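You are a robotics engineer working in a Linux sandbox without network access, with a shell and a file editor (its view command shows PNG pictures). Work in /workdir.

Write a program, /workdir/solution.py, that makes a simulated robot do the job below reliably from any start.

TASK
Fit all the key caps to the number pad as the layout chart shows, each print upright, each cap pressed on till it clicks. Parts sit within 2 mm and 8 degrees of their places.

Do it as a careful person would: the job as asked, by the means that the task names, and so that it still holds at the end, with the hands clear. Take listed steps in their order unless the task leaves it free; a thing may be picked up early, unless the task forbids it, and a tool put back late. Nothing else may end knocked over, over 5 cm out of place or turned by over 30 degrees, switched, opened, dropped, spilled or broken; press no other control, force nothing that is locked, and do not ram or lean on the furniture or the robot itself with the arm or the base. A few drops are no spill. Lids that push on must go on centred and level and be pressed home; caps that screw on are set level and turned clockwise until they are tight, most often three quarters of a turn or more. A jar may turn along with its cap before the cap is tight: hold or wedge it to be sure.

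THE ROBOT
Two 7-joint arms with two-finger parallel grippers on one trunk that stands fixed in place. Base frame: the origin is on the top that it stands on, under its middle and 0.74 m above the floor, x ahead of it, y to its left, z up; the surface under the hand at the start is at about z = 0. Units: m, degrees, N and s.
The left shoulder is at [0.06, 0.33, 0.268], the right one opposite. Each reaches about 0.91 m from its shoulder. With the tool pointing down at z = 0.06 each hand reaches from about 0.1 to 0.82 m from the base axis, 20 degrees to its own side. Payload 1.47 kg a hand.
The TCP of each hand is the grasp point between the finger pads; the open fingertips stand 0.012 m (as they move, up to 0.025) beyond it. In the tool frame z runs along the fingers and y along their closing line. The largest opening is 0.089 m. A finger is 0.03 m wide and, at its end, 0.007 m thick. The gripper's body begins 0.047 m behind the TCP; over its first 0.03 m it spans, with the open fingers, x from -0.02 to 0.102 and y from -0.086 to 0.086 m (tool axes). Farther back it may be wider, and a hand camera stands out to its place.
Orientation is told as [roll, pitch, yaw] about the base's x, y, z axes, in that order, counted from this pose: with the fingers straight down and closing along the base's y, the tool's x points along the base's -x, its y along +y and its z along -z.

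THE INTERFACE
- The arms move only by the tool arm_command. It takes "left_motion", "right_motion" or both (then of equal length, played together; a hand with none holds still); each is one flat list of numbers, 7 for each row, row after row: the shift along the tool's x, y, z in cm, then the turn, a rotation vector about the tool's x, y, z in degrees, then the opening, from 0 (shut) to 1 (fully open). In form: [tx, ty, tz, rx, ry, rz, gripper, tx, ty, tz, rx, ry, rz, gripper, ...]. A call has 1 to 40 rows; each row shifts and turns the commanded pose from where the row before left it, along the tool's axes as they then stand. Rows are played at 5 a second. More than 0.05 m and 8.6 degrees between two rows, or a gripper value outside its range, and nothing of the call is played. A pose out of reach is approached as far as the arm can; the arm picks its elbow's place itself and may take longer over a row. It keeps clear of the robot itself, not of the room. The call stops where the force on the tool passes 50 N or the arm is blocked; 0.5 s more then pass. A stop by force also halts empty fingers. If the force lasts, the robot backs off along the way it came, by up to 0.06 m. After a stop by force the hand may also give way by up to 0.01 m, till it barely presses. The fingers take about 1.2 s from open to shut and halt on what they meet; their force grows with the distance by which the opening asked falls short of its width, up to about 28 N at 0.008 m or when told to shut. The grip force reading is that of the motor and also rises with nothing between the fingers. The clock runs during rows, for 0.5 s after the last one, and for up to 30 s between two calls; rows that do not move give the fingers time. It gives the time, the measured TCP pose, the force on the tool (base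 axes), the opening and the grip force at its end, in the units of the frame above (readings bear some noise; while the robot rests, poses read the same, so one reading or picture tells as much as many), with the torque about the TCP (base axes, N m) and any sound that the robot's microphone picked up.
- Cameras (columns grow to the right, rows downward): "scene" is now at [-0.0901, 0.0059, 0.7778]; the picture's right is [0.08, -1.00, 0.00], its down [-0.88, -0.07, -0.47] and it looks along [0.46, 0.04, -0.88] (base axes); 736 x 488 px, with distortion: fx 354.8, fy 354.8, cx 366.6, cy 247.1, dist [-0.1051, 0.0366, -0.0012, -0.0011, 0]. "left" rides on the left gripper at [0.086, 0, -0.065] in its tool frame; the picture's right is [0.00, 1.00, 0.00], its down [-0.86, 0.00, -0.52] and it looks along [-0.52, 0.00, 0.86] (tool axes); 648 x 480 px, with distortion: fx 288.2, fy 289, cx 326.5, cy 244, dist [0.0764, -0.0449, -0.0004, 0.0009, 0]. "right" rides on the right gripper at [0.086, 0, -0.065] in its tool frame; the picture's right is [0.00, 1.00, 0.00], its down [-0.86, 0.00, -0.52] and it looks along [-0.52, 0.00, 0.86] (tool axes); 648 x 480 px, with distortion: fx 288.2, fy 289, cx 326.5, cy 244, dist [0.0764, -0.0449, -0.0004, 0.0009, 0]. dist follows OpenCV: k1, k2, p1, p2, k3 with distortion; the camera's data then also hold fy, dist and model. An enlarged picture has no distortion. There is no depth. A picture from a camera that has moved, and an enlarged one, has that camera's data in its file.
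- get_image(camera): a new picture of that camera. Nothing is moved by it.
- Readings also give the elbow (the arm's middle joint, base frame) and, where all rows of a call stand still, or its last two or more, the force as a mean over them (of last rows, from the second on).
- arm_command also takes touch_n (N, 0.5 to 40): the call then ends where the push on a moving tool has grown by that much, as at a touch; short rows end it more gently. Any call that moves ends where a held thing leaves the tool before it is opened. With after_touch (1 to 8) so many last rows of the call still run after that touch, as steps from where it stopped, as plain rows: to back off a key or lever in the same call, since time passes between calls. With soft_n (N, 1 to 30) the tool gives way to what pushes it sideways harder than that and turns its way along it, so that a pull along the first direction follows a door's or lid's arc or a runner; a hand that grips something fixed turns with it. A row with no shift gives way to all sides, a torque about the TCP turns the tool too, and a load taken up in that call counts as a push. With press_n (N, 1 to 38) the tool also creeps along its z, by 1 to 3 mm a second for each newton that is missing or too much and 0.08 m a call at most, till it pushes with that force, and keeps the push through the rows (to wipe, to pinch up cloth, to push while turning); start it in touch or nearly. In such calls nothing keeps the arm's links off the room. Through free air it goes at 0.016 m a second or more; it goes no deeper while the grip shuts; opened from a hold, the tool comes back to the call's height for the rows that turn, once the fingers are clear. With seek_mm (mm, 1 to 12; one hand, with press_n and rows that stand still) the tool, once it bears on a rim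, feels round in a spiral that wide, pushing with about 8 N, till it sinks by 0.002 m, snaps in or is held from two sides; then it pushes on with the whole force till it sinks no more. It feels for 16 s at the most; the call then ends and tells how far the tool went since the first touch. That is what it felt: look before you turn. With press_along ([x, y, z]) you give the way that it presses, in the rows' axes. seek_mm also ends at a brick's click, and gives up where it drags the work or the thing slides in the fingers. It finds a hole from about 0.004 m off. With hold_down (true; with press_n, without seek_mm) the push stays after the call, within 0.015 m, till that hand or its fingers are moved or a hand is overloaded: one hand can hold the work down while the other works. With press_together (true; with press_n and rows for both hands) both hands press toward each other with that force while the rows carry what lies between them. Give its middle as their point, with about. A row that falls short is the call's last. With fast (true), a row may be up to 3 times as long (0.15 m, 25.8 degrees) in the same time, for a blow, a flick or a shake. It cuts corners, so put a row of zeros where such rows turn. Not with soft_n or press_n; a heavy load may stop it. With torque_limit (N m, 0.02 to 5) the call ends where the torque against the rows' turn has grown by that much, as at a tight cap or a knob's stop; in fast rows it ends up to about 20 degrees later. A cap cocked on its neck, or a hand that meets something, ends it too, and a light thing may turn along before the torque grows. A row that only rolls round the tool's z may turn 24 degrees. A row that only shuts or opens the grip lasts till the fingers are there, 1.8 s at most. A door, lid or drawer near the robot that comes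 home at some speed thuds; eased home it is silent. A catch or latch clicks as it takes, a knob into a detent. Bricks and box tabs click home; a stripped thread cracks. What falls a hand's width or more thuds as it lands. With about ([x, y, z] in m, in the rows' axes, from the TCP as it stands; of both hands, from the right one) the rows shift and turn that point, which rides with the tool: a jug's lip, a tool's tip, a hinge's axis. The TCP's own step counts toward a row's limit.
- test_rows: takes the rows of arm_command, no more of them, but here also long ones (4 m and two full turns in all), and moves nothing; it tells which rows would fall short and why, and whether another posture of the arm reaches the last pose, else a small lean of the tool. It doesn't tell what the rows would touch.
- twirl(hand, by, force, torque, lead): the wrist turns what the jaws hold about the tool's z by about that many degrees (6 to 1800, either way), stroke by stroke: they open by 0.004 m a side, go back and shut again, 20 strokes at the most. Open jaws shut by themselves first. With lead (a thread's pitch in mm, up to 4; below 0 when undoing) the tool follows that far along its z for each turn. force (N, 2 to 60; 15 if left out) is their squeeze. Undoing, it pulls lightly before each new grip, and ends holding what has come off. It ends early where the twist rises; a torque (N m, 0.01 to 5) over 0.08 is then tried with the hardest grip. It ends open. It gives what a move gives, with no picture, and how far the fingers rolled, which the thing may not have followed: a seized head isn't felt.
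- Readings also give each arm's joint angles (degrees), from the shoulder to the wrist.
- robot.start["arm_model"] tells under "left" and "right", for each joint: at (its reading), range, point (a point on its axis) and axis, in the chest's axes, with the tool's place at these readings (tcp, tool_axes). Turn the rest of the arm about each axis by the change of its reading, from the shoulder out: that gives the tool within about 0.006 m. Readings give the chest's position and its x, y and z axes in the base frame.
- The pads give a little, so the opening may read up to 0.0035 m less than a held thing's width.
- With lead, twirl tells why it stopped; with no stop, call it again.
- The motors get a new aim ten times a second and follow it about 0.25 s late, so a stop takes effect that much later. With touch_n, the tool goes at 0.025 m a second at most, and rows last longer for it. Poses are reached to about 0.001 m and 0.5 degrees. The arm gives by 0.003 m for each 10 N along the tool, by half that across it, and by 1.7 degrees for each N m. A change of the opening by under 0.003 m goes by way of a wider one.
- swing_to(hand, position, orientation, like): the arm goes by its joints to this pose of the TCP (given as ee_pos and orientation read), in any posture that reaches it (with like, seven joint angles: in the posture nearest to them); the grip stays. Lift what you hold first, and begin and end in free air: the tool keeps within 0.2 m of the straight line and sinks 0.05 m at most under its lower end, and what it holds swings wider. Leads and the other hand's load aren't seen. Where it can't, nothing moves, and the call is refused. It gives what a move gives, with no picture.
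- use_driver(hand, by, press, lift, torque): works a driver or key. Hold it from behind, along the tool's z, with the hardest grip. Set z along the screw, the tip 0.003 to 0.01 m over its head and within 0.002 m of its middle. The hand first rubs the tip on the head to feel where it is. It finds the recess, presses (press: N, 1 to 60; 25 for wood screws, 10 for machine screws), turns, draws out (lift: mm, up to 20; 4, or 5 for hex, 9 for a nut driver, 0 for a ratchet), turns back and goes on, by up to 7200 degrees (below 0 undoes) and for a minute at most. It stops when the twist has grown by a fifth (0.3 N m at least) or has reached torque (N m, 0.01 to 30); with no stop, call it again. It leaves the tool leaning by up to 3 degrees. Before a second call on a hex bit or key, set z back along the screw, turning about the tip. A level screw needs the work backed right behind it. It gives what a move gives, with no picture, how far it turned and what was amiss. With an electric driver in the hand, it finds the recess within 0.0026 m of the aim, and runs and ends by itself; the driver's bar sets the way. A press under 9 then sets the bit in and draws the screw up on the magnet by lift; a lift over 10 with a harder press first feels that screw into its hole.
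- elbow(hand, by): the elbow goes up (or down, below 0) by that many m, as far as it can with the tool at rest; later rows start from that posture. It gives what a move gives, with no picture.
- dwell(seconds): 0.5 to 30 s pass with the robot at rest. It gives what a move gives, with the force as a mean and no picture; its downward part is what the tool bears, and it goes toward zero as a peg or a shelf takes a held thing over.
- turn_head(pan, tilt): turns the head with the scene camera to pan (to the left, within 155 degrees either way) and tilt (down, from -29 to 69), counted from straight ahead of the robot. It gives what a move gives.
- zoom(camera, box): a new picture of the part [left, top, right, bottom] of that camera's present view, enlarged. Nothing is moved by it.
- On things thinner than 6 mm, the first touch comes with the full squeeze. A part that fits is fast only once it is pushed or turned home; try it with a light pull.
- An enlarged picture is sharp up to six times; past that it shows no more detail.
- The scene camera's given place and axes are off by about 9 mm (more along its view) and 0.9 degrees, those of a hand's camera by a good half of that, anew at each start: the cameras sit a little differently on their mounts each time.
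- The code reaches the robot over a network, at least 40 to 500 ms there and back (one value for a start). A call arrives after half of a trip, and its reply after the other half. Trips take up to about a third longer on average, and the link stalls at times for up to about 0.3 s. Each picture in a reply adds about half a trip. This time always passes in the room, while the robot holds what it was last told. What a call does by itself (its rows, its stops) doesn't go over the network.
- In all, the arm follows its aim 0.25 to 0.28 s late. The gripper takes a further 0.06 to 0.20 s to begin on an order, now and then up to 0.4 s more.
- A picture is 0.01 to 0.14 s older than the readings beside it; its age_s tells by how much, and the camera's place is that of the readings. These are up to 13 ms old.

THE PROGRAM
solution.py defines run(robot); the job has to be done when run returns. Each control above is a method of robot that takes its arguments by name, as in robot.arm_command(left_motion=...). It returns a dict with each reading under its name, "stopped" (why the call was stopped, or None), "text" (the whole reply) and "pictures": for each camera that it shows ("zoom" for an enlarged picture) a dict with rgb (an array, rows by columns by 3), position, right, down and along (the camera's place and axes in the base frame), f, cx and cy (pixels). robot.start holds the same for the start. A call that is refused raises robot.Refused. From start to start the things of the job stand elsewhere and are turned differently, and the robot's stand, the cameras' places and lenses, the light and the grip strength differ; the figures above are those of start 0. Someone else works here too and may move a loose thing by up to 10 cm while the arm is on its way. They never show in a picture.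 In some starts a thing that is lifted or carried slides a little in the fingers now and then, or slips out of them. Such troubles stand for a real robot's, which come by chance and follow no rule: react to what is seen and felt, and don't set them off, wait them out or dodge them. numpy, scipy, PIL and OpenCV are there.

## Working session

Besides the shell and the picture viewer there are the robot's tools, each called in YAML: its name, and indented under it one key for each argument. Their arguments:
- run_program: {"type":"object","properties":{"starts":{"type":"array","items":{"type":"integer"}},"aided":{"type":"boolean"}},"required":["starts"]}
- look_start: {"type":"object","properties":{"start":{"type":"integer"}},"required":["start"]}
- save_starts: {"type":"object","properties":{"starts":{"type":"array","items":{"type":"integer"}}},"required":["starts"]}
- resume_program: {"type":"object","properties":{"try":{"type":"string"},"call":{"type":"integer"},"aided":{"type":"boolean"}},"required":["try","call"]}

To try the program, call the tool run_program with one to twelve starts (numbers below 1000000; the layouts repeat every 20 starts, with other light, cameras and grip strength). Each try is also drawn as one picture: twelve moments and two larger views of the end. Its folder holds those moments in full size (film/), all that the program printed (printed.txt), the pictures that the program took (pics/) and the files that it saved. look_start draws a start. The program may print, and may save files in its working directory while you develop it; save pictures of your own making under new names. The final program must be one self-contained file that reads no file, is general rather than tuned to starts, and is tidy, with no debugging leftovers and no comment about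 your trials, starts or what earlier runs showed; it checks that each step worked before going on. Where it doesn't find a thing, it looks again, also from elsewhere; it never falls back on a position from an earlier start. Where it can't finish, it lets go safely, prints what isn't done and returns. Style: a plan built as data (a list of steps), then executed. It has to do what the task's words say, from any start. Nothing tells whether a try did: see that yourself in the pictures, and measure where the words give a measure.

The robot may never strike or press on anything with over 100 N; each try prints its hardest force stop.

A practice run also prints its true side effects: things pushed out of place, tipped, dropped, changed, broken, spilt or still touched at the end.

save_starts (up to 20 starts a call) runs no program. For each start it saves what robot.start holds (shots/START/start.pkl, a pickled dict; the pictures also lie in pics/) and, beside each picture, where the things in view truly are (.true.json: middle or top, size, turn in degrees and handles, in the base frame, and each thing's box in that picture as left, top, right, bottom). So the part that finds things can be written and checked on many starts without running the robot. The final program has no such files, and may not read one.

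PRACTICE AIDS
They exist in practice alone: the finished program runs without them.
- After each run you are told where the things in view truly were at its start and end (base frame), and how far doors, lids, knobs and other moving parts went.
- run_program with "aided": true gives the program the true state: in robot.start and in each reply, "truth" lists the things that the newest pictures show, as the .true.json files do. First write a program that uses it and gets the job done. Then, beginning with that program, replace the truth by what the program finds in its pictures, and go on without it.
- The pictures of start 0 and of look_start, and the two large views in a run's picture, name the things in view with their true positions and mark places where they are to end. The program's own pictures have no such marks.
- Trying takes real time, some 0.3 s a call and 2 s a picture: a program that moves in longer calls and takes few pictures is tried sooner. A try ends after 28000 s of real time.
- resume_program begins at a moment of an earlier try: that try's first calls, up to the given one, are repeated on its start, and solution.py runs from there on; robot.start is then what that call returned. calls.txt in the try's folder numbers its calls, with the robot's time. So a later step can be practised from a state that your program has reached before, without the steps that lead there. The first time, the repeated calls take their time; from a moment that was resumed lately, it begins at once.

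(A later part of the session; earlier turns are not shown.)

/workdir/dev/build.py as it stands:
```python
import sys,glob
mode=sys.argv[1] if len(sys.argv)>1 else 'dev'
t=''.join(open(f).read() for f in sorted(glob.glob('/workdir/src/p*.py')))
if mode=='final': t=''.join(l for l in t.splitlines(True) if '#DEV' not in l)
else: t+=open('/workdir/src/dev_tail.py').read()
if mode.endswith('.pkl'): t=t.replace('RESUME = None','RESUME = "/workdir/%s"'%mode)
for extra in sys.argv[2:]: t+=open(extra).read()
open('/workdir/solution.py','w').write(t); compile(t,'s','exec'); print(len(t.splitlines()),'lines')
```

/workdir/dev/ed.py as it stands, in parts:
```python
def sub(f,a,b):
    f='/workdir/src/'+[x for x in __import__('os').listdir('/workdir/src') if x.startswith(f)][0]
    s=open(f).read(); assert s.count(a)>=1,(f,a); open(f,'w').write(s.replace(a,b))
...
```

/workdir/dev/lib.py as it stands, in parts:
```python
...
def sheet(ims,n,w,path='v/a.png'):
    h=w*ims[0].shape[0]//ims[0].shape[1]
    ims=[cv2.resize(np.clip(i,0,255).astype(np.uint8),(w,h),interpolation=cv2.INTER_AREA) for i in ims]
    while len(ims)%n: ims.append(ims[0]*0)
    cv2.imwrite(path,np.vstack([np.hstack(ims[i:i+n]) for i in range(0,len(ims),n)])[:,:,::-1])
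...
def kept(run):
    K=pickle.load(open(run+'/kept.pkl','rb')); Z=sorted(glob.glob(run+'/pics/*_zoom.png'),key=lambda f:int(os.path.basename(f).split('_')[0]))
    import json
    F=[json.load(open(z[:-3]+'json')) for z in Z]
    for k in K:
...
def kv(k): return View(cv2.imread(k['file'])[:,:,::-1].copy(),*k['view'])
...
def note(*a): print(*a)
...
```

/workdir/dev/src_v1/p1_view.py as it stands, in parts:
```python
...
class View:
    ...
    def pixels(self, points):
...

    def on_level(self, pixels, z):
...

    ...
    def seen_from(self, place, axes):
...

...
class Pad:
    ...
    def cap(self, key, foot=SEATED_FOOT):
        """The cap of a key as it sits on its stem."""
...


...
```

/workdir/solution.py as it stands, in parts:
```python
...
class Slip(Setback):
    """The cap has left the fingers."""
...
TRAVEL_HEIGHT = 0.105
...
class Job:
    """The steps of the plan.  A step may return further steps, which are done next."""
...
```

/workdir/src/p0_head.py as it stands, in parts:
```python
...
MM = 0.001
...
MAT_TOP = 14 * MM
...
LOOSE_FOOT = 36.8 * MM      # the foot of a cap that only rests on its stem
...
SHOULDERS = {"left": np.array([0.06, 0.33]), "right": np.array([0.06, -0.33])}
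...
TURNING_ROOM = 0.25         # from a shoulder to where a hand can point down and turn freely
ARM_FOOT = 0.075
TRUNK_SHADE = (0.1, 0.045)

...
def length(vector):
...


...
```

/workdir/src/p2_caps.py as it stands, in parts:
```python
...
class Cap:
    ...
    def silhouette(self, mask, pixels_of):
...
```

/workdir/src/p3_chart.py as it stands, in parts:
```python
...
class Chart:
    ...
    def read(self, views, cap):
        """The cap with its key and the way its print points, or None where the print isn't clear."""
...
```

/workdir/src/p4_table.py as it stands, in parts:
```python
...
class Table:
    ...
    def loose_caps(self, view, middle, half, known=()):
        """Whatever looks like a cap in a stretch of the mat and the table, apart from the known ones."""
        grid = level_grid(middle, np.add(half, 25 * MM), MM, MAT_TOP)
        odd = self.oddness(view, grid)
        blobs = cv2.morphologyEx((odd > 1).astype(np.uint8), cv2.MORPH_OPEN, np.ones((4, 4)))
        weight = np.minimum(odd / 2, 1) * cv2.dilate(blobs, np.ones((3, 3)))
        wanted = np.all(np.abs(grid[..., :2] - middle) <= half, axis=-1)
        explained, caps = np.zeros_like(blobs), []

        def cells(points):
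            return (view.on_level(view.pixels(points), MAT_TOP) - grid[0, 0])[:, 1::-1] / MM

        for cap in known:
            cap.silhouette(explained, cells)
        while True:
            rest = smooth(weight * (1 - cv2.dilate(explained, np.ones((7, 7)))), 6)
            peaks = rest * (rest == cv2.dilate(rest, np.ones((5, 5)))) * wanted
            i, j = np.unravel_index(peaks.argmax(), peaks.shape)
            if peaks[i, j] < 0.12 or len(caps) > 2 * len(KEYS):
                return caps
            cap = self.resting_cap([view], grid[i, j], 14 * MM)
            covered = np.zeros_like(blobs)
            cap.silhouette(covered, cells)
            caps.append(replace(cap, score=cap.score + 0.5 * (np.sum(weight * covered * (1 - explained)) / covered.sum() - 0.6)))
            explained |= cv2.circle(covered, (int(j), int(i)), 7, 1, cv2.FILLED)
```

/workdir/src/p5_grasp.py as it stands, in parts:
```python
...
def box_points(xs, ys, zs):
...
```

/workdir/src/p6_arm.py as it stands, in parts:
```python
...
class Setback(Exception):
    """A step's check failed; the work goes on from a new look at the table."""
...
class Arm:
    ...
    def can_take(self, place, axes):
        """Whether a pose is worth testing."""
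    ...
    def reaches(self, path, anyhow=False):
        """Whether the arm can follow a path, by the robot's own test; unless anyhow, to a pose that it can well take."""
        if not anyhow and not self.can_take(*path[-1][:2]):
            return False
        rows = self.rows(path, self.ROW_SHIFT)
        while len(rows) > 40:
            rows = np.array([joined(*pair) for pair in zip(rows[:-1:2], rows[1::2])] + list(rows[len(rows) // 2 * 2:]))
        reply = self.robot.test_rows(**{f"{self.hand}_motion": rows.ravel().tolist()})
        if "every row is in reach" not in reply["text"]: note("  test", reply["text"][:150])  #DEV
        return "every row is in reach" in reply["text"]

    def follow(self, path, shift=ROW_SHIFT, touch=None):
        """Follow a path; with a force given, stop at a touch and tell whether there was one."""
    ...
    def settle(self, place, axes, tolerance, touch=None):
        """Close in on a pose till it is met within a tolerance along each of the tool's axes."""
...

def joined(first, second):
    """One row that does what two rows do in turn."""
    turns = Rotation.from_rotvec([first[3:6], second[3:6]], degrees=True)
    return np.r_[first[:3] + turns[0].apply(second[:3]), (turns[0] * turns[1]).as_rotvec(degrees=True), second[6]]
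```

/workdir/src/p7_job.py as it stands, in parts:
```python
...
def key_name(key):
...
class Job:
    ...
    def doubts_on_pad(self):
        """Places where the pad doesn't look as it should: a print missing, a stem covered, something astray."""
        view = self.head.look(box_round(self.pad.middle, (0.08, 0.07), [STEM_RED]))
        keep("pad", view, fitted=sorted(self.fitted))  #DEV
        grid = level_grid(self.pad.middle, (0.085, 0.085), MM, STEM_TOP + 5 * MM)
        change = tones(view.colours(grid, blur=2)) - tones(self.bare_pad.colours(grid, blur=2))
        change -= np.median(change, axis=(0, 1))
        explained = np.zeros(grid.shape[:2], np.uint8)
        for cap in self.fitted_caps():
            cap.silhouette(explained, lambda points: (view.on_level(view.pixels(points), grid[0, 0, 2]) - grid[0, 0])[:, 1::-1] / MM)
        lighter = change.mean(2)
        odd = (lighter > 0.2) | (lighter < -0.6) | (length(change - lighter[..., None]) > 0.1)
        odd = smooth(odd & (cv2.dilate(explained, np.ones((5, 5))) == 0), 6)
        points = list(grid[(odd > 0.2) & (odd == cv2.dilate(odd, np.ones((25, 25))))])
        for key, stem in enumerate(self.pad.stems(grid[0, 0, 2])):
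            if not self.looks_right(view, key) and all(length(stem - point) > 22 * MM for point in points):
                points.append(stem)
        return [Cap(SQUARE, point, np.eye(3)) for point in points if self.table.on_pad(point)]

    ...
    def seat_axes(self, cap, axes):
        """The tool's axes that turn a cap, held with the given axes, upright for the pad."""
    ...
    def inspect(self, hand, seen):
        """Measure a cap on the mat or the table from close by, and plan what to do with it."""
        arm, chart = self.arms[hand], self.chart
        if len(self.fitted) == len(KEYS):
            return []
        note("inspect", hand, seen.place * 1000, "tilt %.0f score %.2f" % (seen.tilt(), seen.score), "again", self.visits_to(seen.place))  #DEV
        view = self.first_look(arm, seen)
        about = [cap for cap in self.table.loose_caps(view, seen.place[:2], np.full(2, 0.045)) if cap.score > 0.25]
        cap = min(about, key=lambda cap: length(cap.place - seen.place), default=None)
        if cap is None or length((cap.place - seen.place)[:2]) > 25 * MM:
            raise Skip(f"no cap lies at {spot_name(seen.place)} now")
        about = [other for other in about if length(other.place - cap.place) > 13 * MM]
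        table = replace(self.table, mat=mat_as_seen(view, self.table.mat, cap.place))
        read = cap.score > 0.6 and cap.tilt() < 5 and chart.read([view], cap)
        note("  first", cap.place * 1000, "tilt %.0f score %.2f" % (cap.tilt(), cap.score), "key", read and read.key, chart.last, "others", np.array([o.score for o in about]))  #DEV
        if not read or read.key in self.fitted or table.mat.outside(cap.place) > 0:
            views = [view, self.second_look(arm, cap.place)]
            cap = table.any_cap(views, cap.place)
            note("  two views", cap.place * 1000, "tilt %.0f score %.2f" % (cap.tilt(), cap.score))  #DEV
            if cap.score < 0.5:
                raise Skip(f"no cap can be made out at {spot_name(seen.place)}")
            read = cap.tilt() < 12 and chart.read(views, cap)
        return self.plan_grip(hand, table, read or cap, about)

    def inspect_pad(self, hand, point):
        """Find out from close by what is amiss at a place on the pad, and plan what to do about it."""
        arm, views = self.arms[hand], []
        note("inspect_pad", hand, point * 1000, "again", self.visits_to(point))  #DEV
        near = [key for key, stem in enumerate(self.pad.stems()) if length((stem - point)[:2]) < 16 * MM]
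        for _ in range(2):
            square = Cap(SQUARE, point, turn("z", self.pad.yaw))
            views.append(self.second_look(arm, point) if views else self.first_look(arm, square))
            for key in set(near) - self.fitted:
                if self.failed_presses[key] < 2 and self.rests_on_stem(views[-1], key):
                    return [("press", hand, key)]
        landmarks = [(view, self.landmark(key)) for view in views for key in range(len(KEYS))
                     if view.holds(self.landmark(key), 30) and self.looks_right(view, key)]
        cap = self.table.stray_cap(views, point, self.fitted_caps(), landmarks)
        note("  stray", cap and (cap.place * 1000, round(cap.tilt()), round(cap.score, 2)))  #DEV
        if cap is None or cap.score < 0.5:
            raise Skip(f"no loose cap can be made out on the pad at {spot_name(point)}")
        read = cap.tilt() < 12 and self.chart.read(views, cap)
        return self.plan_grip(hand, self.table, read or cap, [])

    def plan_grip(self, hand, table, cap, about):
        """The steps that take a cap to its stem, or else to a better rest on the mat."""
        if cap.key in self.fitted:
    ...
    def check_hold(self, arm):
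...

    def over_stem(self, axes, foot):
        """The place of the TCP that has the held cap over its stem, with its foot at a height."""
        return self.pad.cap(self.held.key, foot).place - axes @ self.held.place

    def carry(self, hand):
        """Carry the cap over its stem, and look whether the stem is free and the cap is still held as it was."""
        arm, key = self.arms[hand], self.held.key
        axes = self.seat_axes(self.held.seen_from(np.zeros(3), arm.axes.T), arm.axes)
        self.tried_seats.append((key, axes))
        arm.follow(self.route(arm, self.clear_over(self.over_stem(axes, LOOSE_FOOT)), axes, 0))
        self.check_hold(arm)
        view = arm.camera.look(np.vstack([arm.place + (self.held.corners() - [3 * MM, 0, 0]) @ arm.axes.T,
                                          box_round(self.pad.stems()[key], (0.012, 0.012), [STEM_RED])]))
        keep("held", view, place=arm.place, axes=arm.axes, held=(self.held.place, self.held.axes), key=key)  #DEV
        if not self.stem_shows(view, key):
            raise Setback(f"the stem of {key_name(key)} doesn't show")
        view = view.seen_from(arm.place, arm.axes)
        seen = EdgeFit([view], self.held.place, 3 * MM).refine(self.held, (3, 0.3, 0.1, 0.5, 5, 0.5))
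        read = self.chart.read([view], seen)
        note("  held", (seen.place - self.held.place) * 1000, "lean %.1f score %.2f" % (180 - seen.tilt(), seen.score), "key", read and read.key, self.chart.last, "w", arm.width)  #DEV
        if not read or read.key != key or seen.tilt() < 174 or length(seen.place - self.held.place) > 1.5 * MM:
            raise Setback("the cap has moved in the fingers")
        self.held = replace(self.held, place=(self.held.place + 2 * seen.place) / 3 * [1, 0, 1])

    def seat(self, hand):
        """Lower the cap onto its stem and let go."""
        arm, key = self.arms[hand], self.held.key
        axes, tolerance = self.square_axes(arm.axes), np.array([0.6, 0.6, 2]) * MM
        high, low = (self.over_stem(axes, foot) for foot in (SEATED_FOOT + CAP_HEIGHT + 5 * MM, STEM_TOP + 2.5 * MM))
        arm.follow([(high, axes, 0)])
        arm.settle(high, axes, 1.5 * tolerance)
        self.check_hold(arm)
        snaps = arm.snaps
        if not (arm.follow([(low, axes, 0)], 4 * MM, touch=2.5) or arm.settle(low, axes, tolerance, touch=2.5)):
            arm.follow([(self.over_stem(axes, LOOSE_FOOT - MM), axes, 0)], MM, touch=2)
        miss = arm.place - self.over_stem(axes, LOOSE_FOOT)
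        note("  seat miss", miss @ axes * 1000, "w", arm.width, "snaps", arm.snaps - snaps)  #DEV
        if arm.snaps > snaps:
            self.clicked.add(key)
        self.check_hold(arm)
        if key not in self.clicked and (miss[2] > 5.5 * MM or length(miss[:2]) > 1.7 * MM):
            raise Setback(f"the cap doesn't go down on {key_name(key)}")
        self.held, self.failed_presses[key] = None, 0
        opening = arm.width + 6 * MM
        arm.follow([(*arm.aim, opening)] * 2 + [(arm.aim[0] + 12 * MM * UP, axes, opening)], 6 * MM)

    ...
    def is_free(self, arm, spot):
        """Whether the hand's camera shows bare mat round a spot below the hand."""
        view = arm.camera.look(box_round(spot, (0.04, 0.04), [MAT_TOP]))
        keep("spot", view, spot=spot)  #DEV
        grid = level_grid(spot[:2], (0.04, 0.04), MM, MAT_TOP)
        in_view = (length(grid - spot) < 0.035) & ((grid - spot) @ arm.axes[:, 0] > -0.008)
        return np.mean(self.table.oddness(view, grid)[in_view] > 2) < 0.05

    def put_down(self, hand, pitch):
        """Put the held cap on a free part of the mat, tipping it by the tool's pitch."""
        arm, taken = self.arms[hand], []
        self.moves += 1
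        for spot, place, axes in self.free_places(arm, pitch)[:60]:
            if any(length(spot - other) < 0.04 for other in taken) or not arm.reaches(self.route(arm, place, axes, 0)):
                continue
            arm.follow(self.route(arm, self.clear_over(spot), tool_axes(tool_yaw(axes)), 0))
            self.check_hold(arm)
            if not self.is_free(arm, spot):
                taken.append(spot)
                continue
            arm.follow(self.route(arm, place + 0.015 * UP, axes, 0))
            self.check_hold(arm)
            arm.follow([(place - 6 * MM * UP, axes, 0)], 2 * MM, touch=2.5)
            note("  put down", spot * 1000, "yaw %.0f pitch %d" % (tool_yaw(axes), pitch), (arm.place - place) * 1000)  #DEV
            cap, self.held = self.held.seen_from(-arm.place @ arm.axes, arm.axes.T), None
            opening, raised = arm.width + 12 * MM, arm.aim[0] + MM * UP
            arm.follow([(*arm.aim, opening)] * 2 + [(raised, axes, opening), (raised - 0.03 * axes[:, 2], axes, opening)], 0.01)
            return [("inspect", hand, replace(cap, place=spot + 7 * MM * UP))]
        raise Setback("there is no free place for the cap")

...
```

View /workdir/v/a.png

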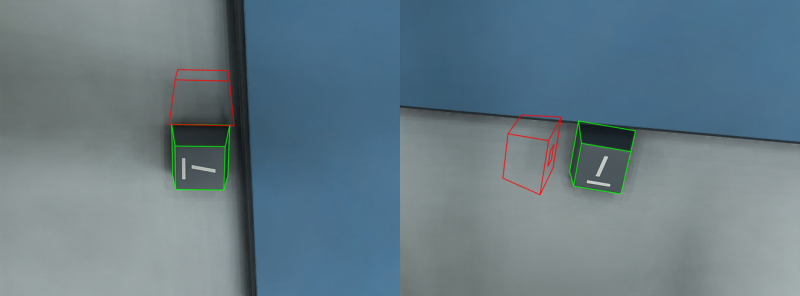

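```bash
cd /workdir; cat dev/ed.py; cat > dev/e1.py <<'E'
exec(open('dev/ed.py').read())
sub('p0','ARM_FOOT = 0.075\n','ARM_FOOT = 0.075           # the radius of an arm\'s pedestal, with a margin\n')
sub('p6','''        if not anyhow and not self.can_take(*path[-1][:2]):
            return False
''','''        if not anyhow and not (self.can_take(*path[-1][:2]) and all(clear_of_pedestals(*pose) for pose in path[-2:])):
            return False
''')
sub('p6','''def joined(first, second):''','''def clear_of_pedestals(place, axes, opening):
    """Whether the gripper stays off both pedestals; the robot's own test leaves out the opening."""
    body = box_points([-0.02, 0, 0.02], np.linspace(-1, 1, 9) * (0.042 + opening / 2), [-0.03, -0.077])
    return all(length((place + body @ axes.T)[:, :2] - middle).min() > ARM_FOOT for middle in SHOULDERS.values())


def joined(first, second):''')
sub('p7','''        cap = min(about, key=lambda cap: length(cap.place - seen.place), default=None)
''','''        cap = max(about, key=lambda cap: cap.score - length(cap.place - seen.place) / (20 * MM), default=None)
''')
sub('p7','''        about = [other for other in about if length(other.place - cap.place) > 13 * MM]
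''','''        about = [other for other in about if length(other.place - cap.place) > (13 if other.score > 0.6 else 33) * MM]
''')
sub('p7','''        arm.follow([(high, axes, 0)])
        arm.settle(high, axes, 1.5 * tolerance)
        self.check_hold(arm)
        snaps = arm.snaps
        if not (arm.follow([(low, axes, 0)], 4 * MM, touch=2.5) or arm.settle(low, axes, tolerance, touch=2.5)):
            arm.follow([(self.over_stem(axes, LOOSE_FOOT - MM), axes, 0)], MM, touch=2)
        miss = arm.place - self.over_stem(axes, LOOSE_FOOT)
        note("  seat miss", miss @ axes * 1000, "w", arm.width, "snaps", arm.snaps - snaps)  #DEV
        if arm.snaps > snaps:
            self.clicked.add(key)
        self.check_hold(arm)
        if key not in self.clicked and (miss[2] > 5.5 * MM or length(miss[:2]) > 1.7 * MM):
            raise Setback(f"the cap doesn't go down on {key_name(key)}")
''','''        for _ in range(2):
            arm.follow([(high, axes, 0)])
            arm.settle(high, axes, 1.5 * tolerance)
            self.check_hold(arm)
            snaps = arm.snaps
            if not (arm.follow([(low, axes, 0)], 4 * MM, touch=2.5) or arm.settle(low, axes, tolerance, touch=2.5)):
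                arm.follow([(self.over_stem(axes, LOOSE_FOOT - MM), axes, 0)], MM, touch=2)
            miss = arm.place - self.over_stem(axes, LOOSE_FOOT)
            note("  seat miss", miss @ axes * 1000, "w", arm.width, "snaps", arm.snaps - snaps)  #DEV
            if arm.snaps > snaps:
                self.clicked.add(key)
            self.check_hold(arm)
            if key in self.clicked or (miss[2] < 5.5 * MM and length(miss[:2]) < 1.8 * MM):
                break
        else:
            raise Setback(f"the cap doesn't go down on {key_name(key)}")
''')
sub('p7','''        in_view = (length(grid - spot) < 0.035) & ((grid - spot) @ arm.axes[:, 0] > -0.008)
''','''        hidden = np.zeros(grid.shape[:2], np.uint8)
        self.in_hand(arm).silhouette(hidden, view.cells(grid))
        in_view = (length(grid - spot) < 0.035) & ((grid - spot) @ arm.axes[:, 0] > -0.008)
        in_view &= cv2.dilate(hidden, np.ones((11, 11))) == 0
''')
sub('p7','''    def over_stem(self, axes, foot):''','''    def in_hand(self, arm):
        """The held cap in the base frame."""
        return self.held.seen_from(-arm.place @ arm.axes, arm.axes.T)

    def over_stem(self, axes, foot):''')
sub('p7','self.held.seen_from(-arm.place @ arm.axes, arm.axes.T), None','self.in_hand(arm), None')
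sub('p7','self.seat_axes(self.held.seen_from(np.zeros(3), arm.axes.T), arm.axes)','self.seat_axes(self.in_hand(arm), arm.axes)')
sub('p7','''            cap.silhouette(explained, lambda points: (view.on_level(view.pixels(points), grid[0, 0, 2]) - grid[0, 0])[:, 1::-1] / MM)
''','''            cap.silhouette(explained, view.cells(grid))
''')
sub('p4','''        explained, caps = np.zeros_like(blobs), []

        def cells(points):
            return (view.on_level(view.pixels(points), MAT_TOP) - grid[0, 0])[:, 1::-1] / MM

''','''        explained, caps, cells = np.zeros_like(blobs), [], view.cells(grid)
''')
E
python dev/e1.py; sed -n 1,75p src/p1_view.py
```

```text
def sub(f,a,b):
    f='/workdir/src/'+[x for x in __import__('os').listdir('/workdir/src') if x.startswith(f)][0]
    s=open(f).read(); assert s.count(a)>=1,(f,a); open(f,'w').write(s.replace(a,b))
def between(f,a,b,new):
    """replace from the start of a up to (not including) b"""
    f='/workdir/src/'+[x for x in __import__('os').listdir('/workdir/src') if x.startswith(f)][0]
    s=open(f).read(); i=s.index(a); j=s.index(b,i) if b else len(s); open(f,'w').write(s[:i]+new+s[j:])


# ---------------------------------------------------------------- pictures

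@dataclass
class View:
    """A pinhole picture with the place and axes (right, down, along) of its camera."""
    rgb: np.ndarray
    f: float
    centre: np.ndarray
    place: np.ndarray
    axes: np.ndarray

    def pixels(self, points):
        seen = (points - self.place) @ self.axes
        return self.centre + self.f * seen[..., :2] / seen[..., 2:]

    def on_level(self, pixels, z):
        flat = (np.asarray(pixels, float) - self.centre) / self.f
        rays = flat @ self.axes[:, :2].T + self.axes[:, 2]
        return self.place + rays * (z - self.place[2]) / rays[..., 2:]

    def holds(self, points, margin=2):
        at = self.pixels(points)
        return np.all((at >= margin) & (at < np.array(self.rgb.shape[1::-1]) - 1 - margin), axis=-1)

    def pixel_size(self, point):
        return (point - self.place) @ self.axes[:, 2] / self.f

    def colours(self, points, blur=0.0):
        return sample(smooth(self.rgb, blur), self.pixels(points))

    def crop(self, point, reach, step):
        """The surroundings of a point, redrawn with pixels of the given size."""
        scale = self.pixel_size(point) / step
        half = round(reach / step)
        shift = half - scale * self.pixels(point)
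        rgb = cv2.warpAffine(smooth(self.rgb, 0.4 / scale if scale < 0.8 else 0),
                             np.c_[scale * np.eye(2), shift], (2 * half + 1,) * 2, borderMode=cv2.BORDER_REPLICATE)
        return replace(self, rgb=rgb, f=self.f * scale, centre=self.centre * scale + shift)

    def seen_from(self, place, axes):
        return replace(self, place=(self.place - place) @ axes, axes=axes.T @ self.axes)

    def moved(self, error):
        """This view with its camera shifted (mm) and turned (degrees) along its own axes."""
        return replace(self, place=self.place + self.axes @ error[:3] * MM,
                       axes=self.axes @ Rotation.from_rotvec(error[3:6], degrees=True).as_matrix())


def smooth(image, sigma):
    image = np.asarray(image, np.float32)
    return cv2.GaussianBlur(image, (0, 0), sigma) if sigma > 0 else image


def sample(image, pixels):
    grid = pixels.reshape(pixels.shape[0], -1, 2).astype(np.float32)
    values = cv2.remap(image, grid, None, cv2.INTER_LINEAR, borderMode=cv2.BORDER_REPLICATE)
    return values.reshape(pixels.shape[:-1] + image.shape[2:])


def tones(rgb):
    """Colours on a scale where differences don't depend on the exposure."""
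    return np.log(np.asarray(rgb, np.float32) + 25)


def redness(rgb):
    return (rgb[..., 0] - rgb[..., 1:].mean(-1)) / (rgb.mean(-1) + 15)


def blueness(rgb):
    return (rgb[..., 2] - rgb[..., 0]) / (rgb[..., 2] + rgb[..., 0] + 20)


def outlines(mask):
```

```bash
cd /workdir; cat > dev/e1.py <<'E'
exec(open('dev/ed.py').read())
sub('p1','''    def crop(self, point, reach, step):''','''    def cells(self, grid):
        """The function that tells which cells of a level millimetre grid some points are seen against."""
        return lambda points: (self.on_level(self.pixels(points), grid[0, 0, 2]) - grid[0, 0])[:, 1::-1] / MM

    def crop(self, point, reach, step):''')
E
python dev/e1.py; cat > dev/drop.py <<'E'
_seat, _dropped = Job.seat, set()
def _drop_seat(self, hand):
    arm, key = self.arms[hand], self.held.key
    rng = np.random.default_rng(int(abs(self.pad.middle[0]) * 1e6) + key)
    if key not in _dropped and rng.random() < (0.3 if len(self.fitted) < 8 else 0.6):
        _dropped.add(key)
        axes = arm.aim[1]
        if rng.random() < 0.5:
            place = self.over_stem(axes, LOOSE_FOOT) + np.r_[rng.normal(0, 1, 2), rng.uniform(5, 35)] * MM
        else:
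            place = np.r_[self.pad.middle + rng.uniform(-0.045, 0.045, 2), TRAVEL_HEIGHT]
        arm.follow([(place, axes, 0)])
        note("DROP key", key, "from", (place - self.over_stem(axes, LOOSE_FOOT)) * 1000)
        arm.follow([(place, axes, arm.width + 8 * MM)] * 2)
        raise Slip("dropped on purpose")
    return _seat(self, hand)
Job.seat = _drop_seat
E
python dev/build.py dev dev/drop.py; python dev/names.py; tail -5 solution.py
```

```text
1805 lines
undefined set()
self attrs {'__dict__'}
unused {'persistent_id', 'persistent_load', '__getattr__'}
        note("DROP key", key, "from", (place - self.over_stem(axes, LOOSE_FOOT)) * 1000)
        arm.follow([(place, axes, arm.width + 8 * MM)] * 2)
        raise Slip("dropped on purpose")
    return _seat(self, hand)
Job.seat = _drop_seat
```

run_program:
  starts: [301,303,305,308,309,311]

```text
start 301: the program ran to its end; ended at 1096 s after 827 calls; force stops 0; side effects: none; picture: runs/018_start301/film.png
truly, at the start (base frame, m): key cap middle [0.442, -0.073, 0.02], turned -16.0 degrees; key cap middle [0.47, 0.219, 0.02], turned 138.0 degrees; key cap middle [0.249, -0.119, 0.02], turned 19.0 degrees; key cap middle [0.349, 0.348, 0.006], turned -117.0 degrees; key cap middle [0.224, -0.029, 0.02], turned -125.0 degrees; key cap middle [0.188, 0.159, 0.02], turned -56.0 degrees; key cap middle [0.316, -0.363, 0.006], turned 121.0 degrees; key cap middle [0.387, 0.303, 0.02], turned 126.0 degrees; key cap middle [0.229, -0.186, 0.02], turned -105.0 degrees; key cap middle [0.312, 0.088, 0.02], turned 54.0 degrees; key cap middle [0.376, -0.125, 0.02], turned -80.0 degrees; key cap middle [0.216, 0.107, 0.02], turned -137.0 degrees; key cap middle [0.248, -0.321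, 0.02], turned 126.0 degrees; key cap middle [0.185, 0.066, 0.02], turned -80.0 degrees; key cap middle [0.435, -0.297, 0.02], turned -42.0 degrees; key cap middle [0.416, 0.103, 0.02], turned 45.0 degrees
truly, at the end (base frame, m): key cap middle [0.383, 0.029, 0.042], turned -91.0 degrees; key cap middle [0.383, 0.01, 0.042], turned -90.0 degrees; key cap middle [0.383, -0.009, 0.042], turned -89.0 degrees; key cap middle [0.383, -0.028, 0.042], turned -89.0 degrees; key cap middle [0.364, 0.029, 0.042], turned -90.0 degrees; key cap middle [0.364, 0.01, 0.042], turned -90.0 degrees; key cap middle [0.364, -0.009, 0.042], turned -91.0 degrees; key cap middle [0.354, -0.028, 0.042], turned -90.0 degrees; key cap middle [0.345, 0.029, 0.042], turned -90.0 degrees; key cap middle [0.345, 0.01, 0.042], turned -89.0 degrees; key cap middle [0.345, -0.009, 0.042], turned -90.0 degrees; key cap middle [0.326, 0.029, 0.042], turned -90.0 degrees; key cap middle [0.326, 0.01, 0.042], turned -90.0 degrees; key cap middle [0.326, -0.009, 0.042], turned -90.0 degrees; key cap middle [0.316, -0.028, 0.043], turned -90.0 degrees; key cap middle [0.307, 0.019, 0.042], turned -90.0 degrees
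All caps are fitted and have clicked home.

start 303: the program ran to its end; ended at 1160 s after 827 calls; force stops 0; side effects: none; picture: runs/018_start303/film.png
truly, at the start (base frame, m): key cap middle [0.182, 0.208, 0.02], turned 113.0 degrees; key cap middle [0.23, 0.158, 0.02], turned 179.0 degrees; key cap middle [0.402, 0.158, 0.02], turned 157.0 degrees; key cap middle [0.218, 0.221, 0.02], turned -96.0 degrees; key cap middle [0.288, -0.365, 0.02], turned 159.0 degrees; key cap middle [0.384, 0.256, 0.02], turned 0.0 degrees; key cap middle [0.284, -0.278, 0.02], turned -27.0 degrees; key cap middle [0.445, 0.073, 0.02], turned -115.0 degrees; key cap middle [0.472, -0.218, 0.02], turned -41.0 degrees; key cap middle [0.238, 0.273, 0.02], turned 91.0 degrees; key cap middle [0.467, 0.217, 0.02], turned 75.0 degrees; key cap middle [0.233, -0.163, 0.02], turned -37.0 degrees; key cap middle [0.2, 0.081, 0.02], turned 173.0 degrees; key cap middle [0.19, -0.1, 0.02], turned 40.0 degrees; key cap middle [0.447, -0.064, 0.02], turned 18.0 degrees; key cap middle [0.222, 0.026, 0.02], turned -59.0 degrees
truly, at the end (base frame, m): key cap middle [0.383, -0.021, 0.042], turned -88.0 degrees; key cap middle [0.383, -0.04, 0.042], turned -90.0 degrees; key cap middle [0.383, -0.06, 0.042], turned -90.0 degrees; key cap middle [0.383, -0.078, 0.043], turned -91.0 degrees; key cap middle [0.364, -0.021, 0.042], turned -90.0 degrees; key cap middle [0.364, -0.04, 0.042], turned -91.0 degrees; key cap middle [0.364, -0.059, 0.042], turned -88.0 degrees; key cap middle [0.354, -0.078, 0.042], turned -90.0 degrees; key cap middle [0.345, -0.021, 0.042], turned -90.0 degrees; key cap middle [0.345, -0.04, 0.042], turned -90.0 degrees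; key cap middle [0.345, -0.059, 0.042], turned -90.0 degrees; key cap middle [0.326, -0.021, 0.042], turned -91.0 degrees; key cap middle [0.326, -0.04, 0.042], turned -90.0 degrees; key cap middle [0.326, -0.059, 0.042], turned -89.0 degrees; key cap middle [0.316, -0.078, 0.042], turned -88.0 degrees; key cap middle [0.307, -0.031, 0.042], turned -90.0 degrees
All caps are fitted and have clicked home.

start 305: the program ran to its end; ended at 1086 s after 682 calls; force stops 0; side effects: none; picture: runs/018_start305/film.png
truly, at the start (base frame, m): key cap middle [0.217, 0.273, 0.02], turned -9.0 degrees; key cap middle [0.196, -0.03, 0.02], turned 162.0 degrees; key cap middle [0.248, -0.1, 0.02], turned -31.0 degrees; key cap middle [0.392, 0.125, 0.02], turned 172.0 degrees; key cap middle [0.424, -0.208, 0.02], turned -76.0 degrees; key cap middle [0.409, 0.225, 0.02], turned -105.0 degrees; key cap middle [0.491, -0.18, 0.02], turned 47.0 degrees; key cap middle [0.327, 0.192, 0.02], turned -162.0 degrees; key cap middle [0.485, -0.328, 0.02], turned 45.0 degrees; key cap middle [0.491, 0.12, 0.02], turned 42.0 degrees; key cap middle [0.495, 0.203, 0.02], turned 158.0 degrees; key cap middle [0.261, 0.1, 0.02], turned -79.0 degrees; key cap middle [0.189, 0.038, 0.02], turned -159.0 degrees; key cap middle [0.439, -0.029, 0.02], turned -136.0 degrees; key cap middle [0.382, -0.182, 0.02], turned 137.0 degrees; key cap middle [0.382, -0.253, 0.02], turned -48.0 degrees
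truly, at the end (base frame, m): key cap middle [0.384, -0.022, 0.042], turned -90.0 degrees; key cap middle [0.384, -0.041, 0.042], turned -90.0 degrees; key cap middle [0.384, -0.06, 0.042], turned -91.0 degrees; key cap middle [0.384, -0.079, 0.042], turned -89.0 degrees; key cap middle [0.365, -0.022, 0.042], turned -89.0 degrees; key cap middle [0.365, -0.041, 0.042], turned -90.0 degrees; key cap middle [0.365, -0.06, 0.042], turned -93.0 degrees; key cap middle [0.355, -0.079, 0.042], turned -90.0 degrees; key cap middle [0.346, -0.022, 0.042], turned -90.0 degrees; key cap middle [0.346, -0.041, 0.042], turned -90.0 degrees; key cap middle [0.346, -0.06, 0.042], turned -87.0 degrees; key cap middle [0.327, -0.022, 0.042], turned -90.0 degrees; key cap middle [0.327, -0.041, 0.042], turned -90.0 degrees; key cap middle [0.327, -0.06, 0.042], turned -92.0 degrees; key cap middle [0.317, -0.079, 0.042], turned -90.0 degrees; key cap middle [0.308, -0.031, 0.042], turned -90.0 degrees
All caps are fitted and have clicked home.

start 308: the program ran to its end; ended at 1270 s after 838 calls; force stops 0; side effects: none; picture: runs/018_start308/film.png
truly, at the start (base frame, m): key cap middle [0.346, 0.259, 0.02], turned -138.0 degrees; key cap middle [0.481, 0.104, 0.02], turned 34.0 degrees; key cap middle [0.497, 0.214, 0.02], turned -37.0 degrees; key cap middle [0.205, 0.234, 0.02], turned 84.0 degrees; key cap middle [0.233, -0.229, 0.02], turned -68.0 degrees; key cap middle [0.159, 0.117, 0.008], turned 122.0 degrees; key cap middle [0.385, -0.19, 0.02], turned -12.0 degrees; key cap middle [0.367, 0.339, 0.02], turned 125.0 degrees; key cap middle [0.484, 0.026, 0.02], turned -110.0 degrees; key cap middle [0.502, -0.108, 0.02],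 turned -131.0 degrees; key cap middle [0.24, 0.198, 0.02], turned 90.0 degrees; key cap middle [0.267, 0.372, 0.02], turned -93.0 degrees; key cap middle [0.22, -0.004, 0.02], turned 154.0 degrees; key cap middle [0.484, -0.234, 0.02], turned 57.0 degrees; key cap middle [0.353, -0.272, 0.02], turned -13.0 degrees; key cap middle [0.395, -0.073, 0.02], turned 10.0 degrees
truly, at the end (base frame, m): key cap middle [0.383, 0.078, 0.042], turned -87.0 degrees; key cap middle [0.383, 0.059, 0.042], turned -87.0 degrees; key cap middle [0.383, 0.04, 0.042], turned -91.0 degrees; key cap middle [0.383, 0.021, 0.042], turned -90.0 degrees; key cap middle [0.364, 0.079, 0.042], turned -91.0 degrees; key cap middle [0.364, 0.059, 0.042], turned -89.0 degrees; key cap middle [0.364, 0.04, 0.042], turned -90.0 degrees; key cap middle [0.354, 0.021, 0.042], turned -91.0 degrees; key cap middle [0.345, 0.079, 0.042], turned -90.0 degrees; key cap middle [0.345, 0.06, 0.042], turned -90.0 degrees; key cap middle [0.345, 0.04, 0.042], turned -90.0 degrees; key cap middle [0.326, 0.079, 0.042], turned -91.0 degrees; key cap middle [0.326, 0.06, 0.042], turned -91.0 degrees; key cap middle [0.326, 0.041, 0.042], turned -88.0 degrees; key cap middle [0.316, 0.022, 0.042], turned -90.0 degrees; key cap middle [0.307, 0.069, 0.042], turned -90.0 degrees
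All caps are fitted and have clicked home.

start 309: the program ran to its end; ended at 835 s after 640 calls; force stops 0; side effects: none; picture: runs/018_start309/film.png
truly, at the start (base frame, m): key cap middle [0.202, 0.038, 0.02], turned 149.0 degrees; key cap middle [0.376, 0.248, 0.02], turned -12.0 degrees; key cap middle [0.232, -0.127, 0.02], turned 46.0 degrees; key cap middle [0.454, 0.014, 0.02], turned -24.0 degrees; key cap middle [0.224, -0.339, 0.02], turned 48.0 degrees; key cap middle [0.502, -0.107, 0.02], turned -98.0 degrees; key cap middle [0.409, -0.189, 0.02], turned 8.0 degrees; key cap middle [0.203, 0.179, 0.02], turned -150.0 degrees; key cap middle [0.438, -0.048, 0.02], turned 47.0 degrees; key cap middle [0.198, -0.028, 0.02], turned -159.0 degrees; key cap middle [0.446, -0.098, 0.02], turned 3.0 degrees; key cap middle [0.313, 0.092, 0.02], turned -8.0 degrees; key cap middle [0.228, 0.082, 0.02], turned 59.0 degrees; key cap middle [0.337, 0.058, 0.02], turned -104.0 degrees; key cap middle [0.336, -0.282, 0.02], turned -142.0 degrees; key cap middle [0.249, -0.295, 0.02], turned -45.0 degrees
truly, at the end (base frame, m): key cap middle [0.384, -0.022, 0.042], turned -90.0 degrees; key cap middle [0.384, -0.041, 0.042], turned -90.0 degrees; key cap middle [0.384, -0.06, 0.042], turned -89.0 degrees; key cap middle [0.383, -0.079, 0.042], turned -90.0 degrees; key cap middle [0.365, -0.022, 0.042], turned -89.0 degrees; key cap middle [0.364, -0.041, 0.042], turned -90.0 degrees; key cap middle [0.364, -0.06, 0.042], turned -88.0 degrees; key cap middle [0.355, -0.079, 0.042], turned -90.0 degrees; key cap middle [0.345, -0.021, 0.042], turned -93.0 degrees; key cap middle [0.345, -0.041, 0.042], turned -89.0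 degrees; key cap middle [0.345, -0.06, 0.042], turned -90.0 degrees; key cap middle [0.326, -0.021, 0.042], turned -90.0 degrees; key cap middle [0.326, -0.04, 0.042], turned -90.0 degrees; key cap middle [0.326, -0.06, 0.042], turned -90.0 degrees; key cap middle [0.317, -0.079, 0.042], turned -90.0 degrees; key cap middle [0.307, -0.031, 0.042], turned -90.0 degrees
All caps are fitted and have clicked home.

start 311: the program ran to its end; ended at 3469 s after 2399 calls; force stops 0; side effects: none; picture: runs/018_start311/film.png
truly, at the start (base frame, m): key cap middle [0.181, 0.207, 0.02], turned 33.0 degrees; key cap middle [0.248, 0.006, 0.02], turned 86.0 degrees; key cap middle [0.2, 0.168, 0.02], turned -82.0 degrees; key cap middle [0.461, 0.145, 0.02], turned 126.0 degrees; key cap middle [0.248, -0.344, 0.006], turned 166.0 degrees; key cap middle [0.229, 0.292, 0.02], turned -150.0 degrees; key cap middle [0.231, -0.253, 0.02], turned 115.0 degrees; key cap middle [0.439, 0.219, 0.02], turned -116.0 degrees; key cap middle [0.474, -0.272, 0.02], turned -26.0 degrees; key cap middle [0.356, 0.256, 0.02], turned 10.0 degrees; key cap middle [0.298, 0.125, 0.02], turned 163.0 degrees; key cap middle [0.387, 0.166, 0.02], turned 178.0 degrees; key cap middle [0.191, 0.02, 0.02], turned -49.0 degrees; key cap middle [0.353, 0.113, 0.02], turned 84.0 degrees; key cap middle [0.332, -0.311, 0.02], turned -100.0 degrees; key cap middle [0.392, -0.205, 0.02], turned 6.0 degrees
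truly, at the end (base frame, m): key cap middle [0.383, 0.028, 0.042], turned -90.0 degrees; key cap middle [0.402, -0.163, 0.02], turned 146.0 degrees; key cap middle [0.383, -0.01, 0.042], turned -90.0 degrees; key cap middle [0.383, -0.029, 0.042], turned -91.0 degrees; key cap middle [0.364, 0.028, 0.042], turned -89.0 degrees; key cap middle [0.37, 0.01, 0.043], turned -87.0 degrees; key cap middle [0.364, -0.01, 0.042], turned -89.0 degrees; key cap middle [0.355, -0.029, 0.042], turned -90.0 degrees; key cap middle [0.345, 0.028, 0.042], turned -90.0 degrees; key cap middle [0.345, 0.009, 0.042], turned -90.0 degrees; key cap middle [0.345, -0.01, 0.042], turned -90.0 degrees; key cap middle [0.326, 0.028, 0.042], turned -89.0 degrees; key cap middle [0.326, 0.009, 0.042], turned -89.0 degrees; key cap middle [0.326, -0.01, 0.042], turned -90.0 degrees; key cap middle [0.317, -0.029, 0.042], turned -90.0 degrees; key cap middle [0.307, 0.019, 0.042], turned -90.0 degrees
Not fitted: the key in row 1, column 2; the key in row 2, column 2.
```

```bash
cd /workdir; for s in 301 303 305 308 309; do echo == $s; grep -E "DROP|!!|stray|inspect_pad" runs/018_start$s/log.txt | grep -v "on purpose" | sed 's/Step //; s/the //g' | cut -c6-100 | tr -s ' ' | tr '\n' '|' | cut -c1-1500; echo; done
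```

```text
== 301
#80 !! pick: fingers shut to 0 mm, not on cap's 18 mm.|#151 DROP key 13 from [-14.57 -29.93 34.97]|#221 DROP key 1 from [-82.82 7.3 34.4 ]|#261 !! inspect: no cap lies at x = 0.395, y = 0.308 now.|#399 !! pick: fingers met something on their way to a cap.|#423 DROP key 16 from [ 64.79 -24.9 34.14]|#589 DROP key 14 from [-0.76 -0.89 21.75]|#601 inspect_pad right [311.98 -19.1 43.8 ] again 0|#607 stray (array([316.67, -18.92, 43.84]), 13, 0.89)|#617 !! put_down: cap slipped out of fingers.|#796 !! inspect: no cap lies at x = 0.297, y = -0.084 now.|#827 !! All caps are fitted and have clicked home.|

== 303
#50 !! carry: cap slipped out of fingers.|#51 !! let_go: cap slipped out of fingers.|#169 DROP key 10 from [-4.69 24.65 34.48]|#288 DROP key 14 from [-0.09 0.6 19.36]|#300 inspect_pad right [308.85 -80.1 43.8 ] again 0|#306 stray (array([314.94, -78.52, 44.27]), 0, 0.93)|#309 !! pick: fingers met something on their way to a cap.|#320 inspect_pad left [312.85 -79.1 43.8 ] again 1|#342 DROP key 11 from [-0.76 -0.25 8.42]|#354 inspect_pad right [323.85 -21.1 43.8 ] again 0|#400 DROP key 8 from [ 1.59 1.33 29.84]|#412 inspect_pad right [346.85 -21.1 43.8 ] again 0|#433 DROP key 6 from [0.77 0.31 8.7 ]|#445 inspect_pad right [361.85 -59.1 43.8 ] again 0|#465 DROP key 3 from [0.05 0.64 9.72]|#477 inspect_pad right [384.85 -78.1 43.8 ] again 0|#496 !! carry: cap has moved in fingers.|#498 !! put_down: cap slipped out of fingers.|#524 !! carry: cap slipped out of fingers.|#546 !! carry: cap slipped out of fingers.|#617 !! inspect: no cap lies at x = 0.003, y = 0.043 now.|#672 DROP key 0 from [-22.82 -63.94 34.35]|#761 DROP key 15 from [ 77.88 -26.18 34.51]|#773 inspect_pad right [382.94 -40.5 43.8 ] again 0|#779 stray (array([384.89, -45.05, 54.46]), 2, 0.76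)|#782 !! pick: fingers met something on their way to a cap.|#793 inspect_pad left [382.94 -40.5 43.8 ] again 1|#799 stray (array([384.51, -53.89, 54.78]), 2, 1.13)|#827 !! All caps are fitted and have clicked home.|

== 305
#72 !! pick: fingers shut to 0 mm, not on cap's 18 mm.|#116 DROP key 9 from [ 41.79 -40.57 34.01]|#128 inspect_pad right [369.99 -37.14 43.8 ] again 0|#134 stray (array([368.69, -34.37, 43.09]), 15, 0.88)|#205 DROP key 5 from [-52.71 -48.56 34.44]|#230 DROP key 10 from [-0.13 1.77 16.77]|#242 inspect_pad right [344.99 -59.14 43.8 ] again 0|#345 !! inspect: no cap lies at x = 0.382, y = -0.182 now.|#371 !! inspect: no cap lies at x = 0.195, y = -0.032 now.|#406 DROP key 6 from [-0.76 -0.89 21.75]|#418 inspect_pad right [361.99 -59.14 43.8 ] again 0|#438 DROP key 15 from [-0.97 -0.13 12.98]|#483 DROP key 8 from [ 32.42 -63.44 34.19]|#530 !! carry: cap has moved in fingers.|#682 !! All caps are fitted and have clicked home.|

== 308
#74 !! seat: cap slipped out of fingers.|#85 inspect_pad left [383.84 58.93 43.8 ] again 0|#162 DROP key 2 from [ 0.24 -0.6 21.59]|#174 inspect_pad left [373.84 24.93 43.8 ] again 0|#180 stray (array([375.26, 27.51, 42.76]), 16, 0.83)|#247 DROP key 4 from [-0.52 1.13 8.68]|#259 inspect_pad left [361.84 77.93 43.8 ] again 0|#318 !! put_down: cap slipped out of fingers.|#340 DROP key 5 from [ 0.11 -0.94 21.32]|#352 inspect_pad left [358.84 58.93 43.8 ] again 0|#372 !! carry: cap slipped out of fingers.|#397 DROP key 15 from [0.77 0.31 8.7 ]|#409 inspect_pad left [304.84 63.93 43.8 ] again 0|#432 DROP key 12 from [0.05 0.64 9.72]|#444 inspect_pad left [328.84 58.93 43.8 ] again 0|#465 DROP key 9 from [ 15.44 -44.85 34.41]|#477 inspect_pad left [370.84 8.93 43.8 ] again 0|#483 stray (array([360.58, 14.26, 54.92]), 1, 0.88)|#487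 !! pick: fingers shut to 0 mm, not on cap's 18 mm.|#534 DROP key 16 from [ 12.56 -16.13 34.78]|#546 inspect_pad left [306.84 26.93 43.8 ] again 0|#552 stray (array([306.88, 29.37, 43.68]), 122, 0.87)|#552 !! inspect_pad: left hand finds no grip on cap at x = 0.307, y = 0.029.|#563 !! pick: cap slipped out of fingers.|#574 inspect_pad right [306.84 25.93 43.8 ] again 1|#580 stray (array([306.73, 29.47, 42.98]), 123, 0.85)|#580 !! inspect_pad: right hand finds no grip on cap at x = 0.307, y = 0.029.|#618 !! seat: cap doesn't go down on key in row 4, column 3.|#620 !! put_down: cap slipped out of fingers.|#621 !! let_go: cap slipped out of fingers.|#631 inspe

== 309
#123 !! pick: fingers shut to 0 mm, not on cap's 18 mm.|#145 DROP key 12 from [ 30.52 -33.86 34.65]|#157 inspect_pad right [378.07 -31.03 43.8 ] again 0|#163 stray (array([374.51, -30.6 , 43.05]), 97, 0.81)|#322 DROP key 16 from [ 1.25 0.42 26.24]|#334 inspect_pad right [302.07 -59.03 43.8 ] again 0|#352 DROP key 8 from [ 0.04 -1.6 11.41]|#364 inspect_pad right [342.07 -21.03 43.8 ] again 0|#384 DROP key 0 from [0.84 1.73 6.09]|#396 inspect_pad left [386.07 -22.03 43.8 ] again 1|#420 DROP key 10 from [0.12 0.6 8.72]|#432 inspect_pad right [347.07 -60.03 43.8 ] again 0|#474 DROP key 9 from [-0.97 -0.81 22.75]|#486 inspect_pad right [359.07 -47.03 43.8 ] again 0|#492 stray (array([357.78, -47.49, 44.74]), 81, 0.88)|#539 DROP key 6 from [-0.74 -0.99 10.83]|#551 inspect_pad right [361.07 -59.03 43.8 ] again 2|#572 DROP key 14 from [-0.33 -0.31 22.18]|#584 inspect_pad right [316.07 -79.03 43.8 ] again 0|#640 !! All caps are fitted and have clicked home.|
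```

```bash
cd /workdir; grep -E "DROP|!!|stray|inspect_pad" runs/018_start311/log.txt | grep -v "on purpose" | sed 's/Step //; s/the //g' | cut -c1-110 | tr -s ' ' | head -40
```

```text
 81 #52 DROP key 1 from [-39.38 -39.61 34.51]
 116 #76 DROP key 13 from [-8.85 26.98 34.71]
 126 #94 inspect_pad left [316.9 7.96 43.8 ] again 0
 144 #100 stray (array([314. , 6.61, 41.57]), 1, 0.87)
 258 #175 DROP key 12 from [ 50.84 -14.95 35.15]
 265 #187 inspect_pad left [362.9 0.96 43.8 ] again 0
 282 #193 stray (array([360.48, 0.25, 43.99]), 101, 0.89)
 298 #198 !! pick: cap slipped out of fingers.
 299 #199 !! let_go: cap slipped out of fingers.
 305 #209 inspect_pad left [375.9 -4.04 43.8 ] again 1
 324 #215 stray (array([373.84, -3.6 , 43.53]), 98, 0.84)
 404 #263 DROP key 11 from [-24.14 -0.8 35.03]
 502 #326 DROP key 2 from [-30.75 21.89 34.79]
 509 #338 inspect_pad left [402.9 37.96 43.8 ] again 0
 526 #344 stray (array([404.63, 37.77, 41.68]), 26, 0.62)
 537 #348 !! pick: fingers shut to 0 mm, not on cap's 18 mm.
 542 #359 inspect_pad right [394.9 35.96 43.8 ] again 1
 558 #365 stray (array([391.44, 23.44, 54.75]), 51, 0.43)
 558 #365 !! inspect_pad: no loose cap can be made out on pad at x = 0.395, y = 0.036.
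 558 #365 inspect_pad right [408.06 36.81 19.95] again 2
 573 #372 stray (array([398.13, 36.56, 36.37]), 179, 0.89)
 689 #441 DROP key 7 from [ 2.05 -0.63 28.33]
 696 #453 inspect_pad right [348.9 -29.04 43.8 ] again 0
 732 #472 !! pick: fingers shut to 0 mm, not on cap's 18 mm.
 946 #613 DROP key 4 from [ 22.04 -73.17 34.15]
1017 #660 !! carry: cap has moved in fingers.
1116 #730 DROP key 14 from [ 1.64 2.69 17.03]
1124 #742 inspect_pad right [310.9 -29.04 43.8 ] again 0
1158 #762 DROP key 5 from [-0.8 -0.14 15.74]
1166 #774 inspect_pad left [369.9 8.96 43.8 ] again 2
1180 #780 stray (array([370.97, 8.62, 42.58]), 29, 0.84)
1180 #780 !! inspect_pad: left hand finds no grip on cap at x = 0.371, y = 0.009.
1245 #819 !! seat: cap doesn't go down on key in row 1, column 2.
1277 #840 !! seat: cap doesn't go down on key in row 1, column 2.
1300 #856 !! carry: stem of key in row 1, column 2 doesn't show.
1323 #874 !! carry: stem of key in row 1, column 2 doesn't show.
1356 #899 !! seat: cap doesn't go down on key in row 1, column 2.
1367 #908 !! inspect: cap at x = 0.403, y = -0.229 can't be made ready.
1372 #918 inspect_pad right [369.9 8.96 43.8 ] again 3
1387 #924 stray (array([370.65, 9.16, 42.26]), 29, 0.86)
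```

```bash
cd /workdir; awk '{n=substr($2,2)+0} n>=618 && n<=838' runs/018_start308/log.txt | grep -E "!!|stray|inspect_pad|grasp|DROP" | cut -c1-120 | tr -s ' ' | head -24
cat > dev/t1.py <<'E'
exec(open('dev/lib.py').read())
ims=[]
for run,t0,t1 in (('runs/018_start311',1165,1181),('runs/018_start308',0,0)):
    if not t0:
        t1=[float(l.split()[0]) for l in open(run+'/log.txt') if '#552' in l][0]+1; t0=t1-18
    K=kept(run)
    ims+=[kv(k).rgb for k in K if k['tag']=='look' and t0<k['t']<t1][-2:]
sheet(ims,2,560)
E
python dev/t1.py
```

```text
 925 #618 !! Step seat: the cap doesn't go down on the key in row 4, column 3.
 928 #620 !! Step put_down: the cap slipped out of the fingers.
 929 #621 !! Step let_go: the cap slipped out of the fingers.
 933 #631 inspect_pad left [305.84 26.93 43.8 ] again 2
 946 #637 stray (array([306.23, 29.29, 43.58]), 116, 0.8)
 946 #638 grasp cost 13.7 yaw 78 pitch 0 [-0. -0. 28.78] 14 45 key None
 983 #657 grasp cost 4.4 yaw -174 pitch -20 [-6. 0. 27.72] 25 60 key None
1010 #672 grasp cost -8.8 yaw -147 pitch 0 [ 0. 0. 27.67] 25 None key 16
1047 #695 grasp cost -8.8 yaw -33 pitch 0 [ 0. 0. 27.69] 25 None key 13
1086 #722 grasp cost -10.0 yaw -103 pitch 0 [ 0. 0. 27.74] 25 None key 14
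1099 #729 !! Step carry: the cap slipped out of the fingers.
1118 #747 grasp cost 11.0 yaw -69 pitch 0 [ 3. 0. 25.14] 19 0 key None
1146 #765 grasp cost 4.3 yaw -187 pitch -20 [-6. -0. 27.73] 25 60 key None
1172 #779 grasp cost -8.8 yaw -155 pitch 0 [ 0. 0. 27.68] 25 None key 9
1212 #803 grasp cost 4.3 yaw -92 pitch -20 [-6. 0. 26.88] 44 60 key None
1241 #818 grasp cost -10.0 yaw 1 pitch 0 [ 0. 0. 27.66] 25 None key 14
1269 #838 !! All caps are fitted and have clicked home.
```

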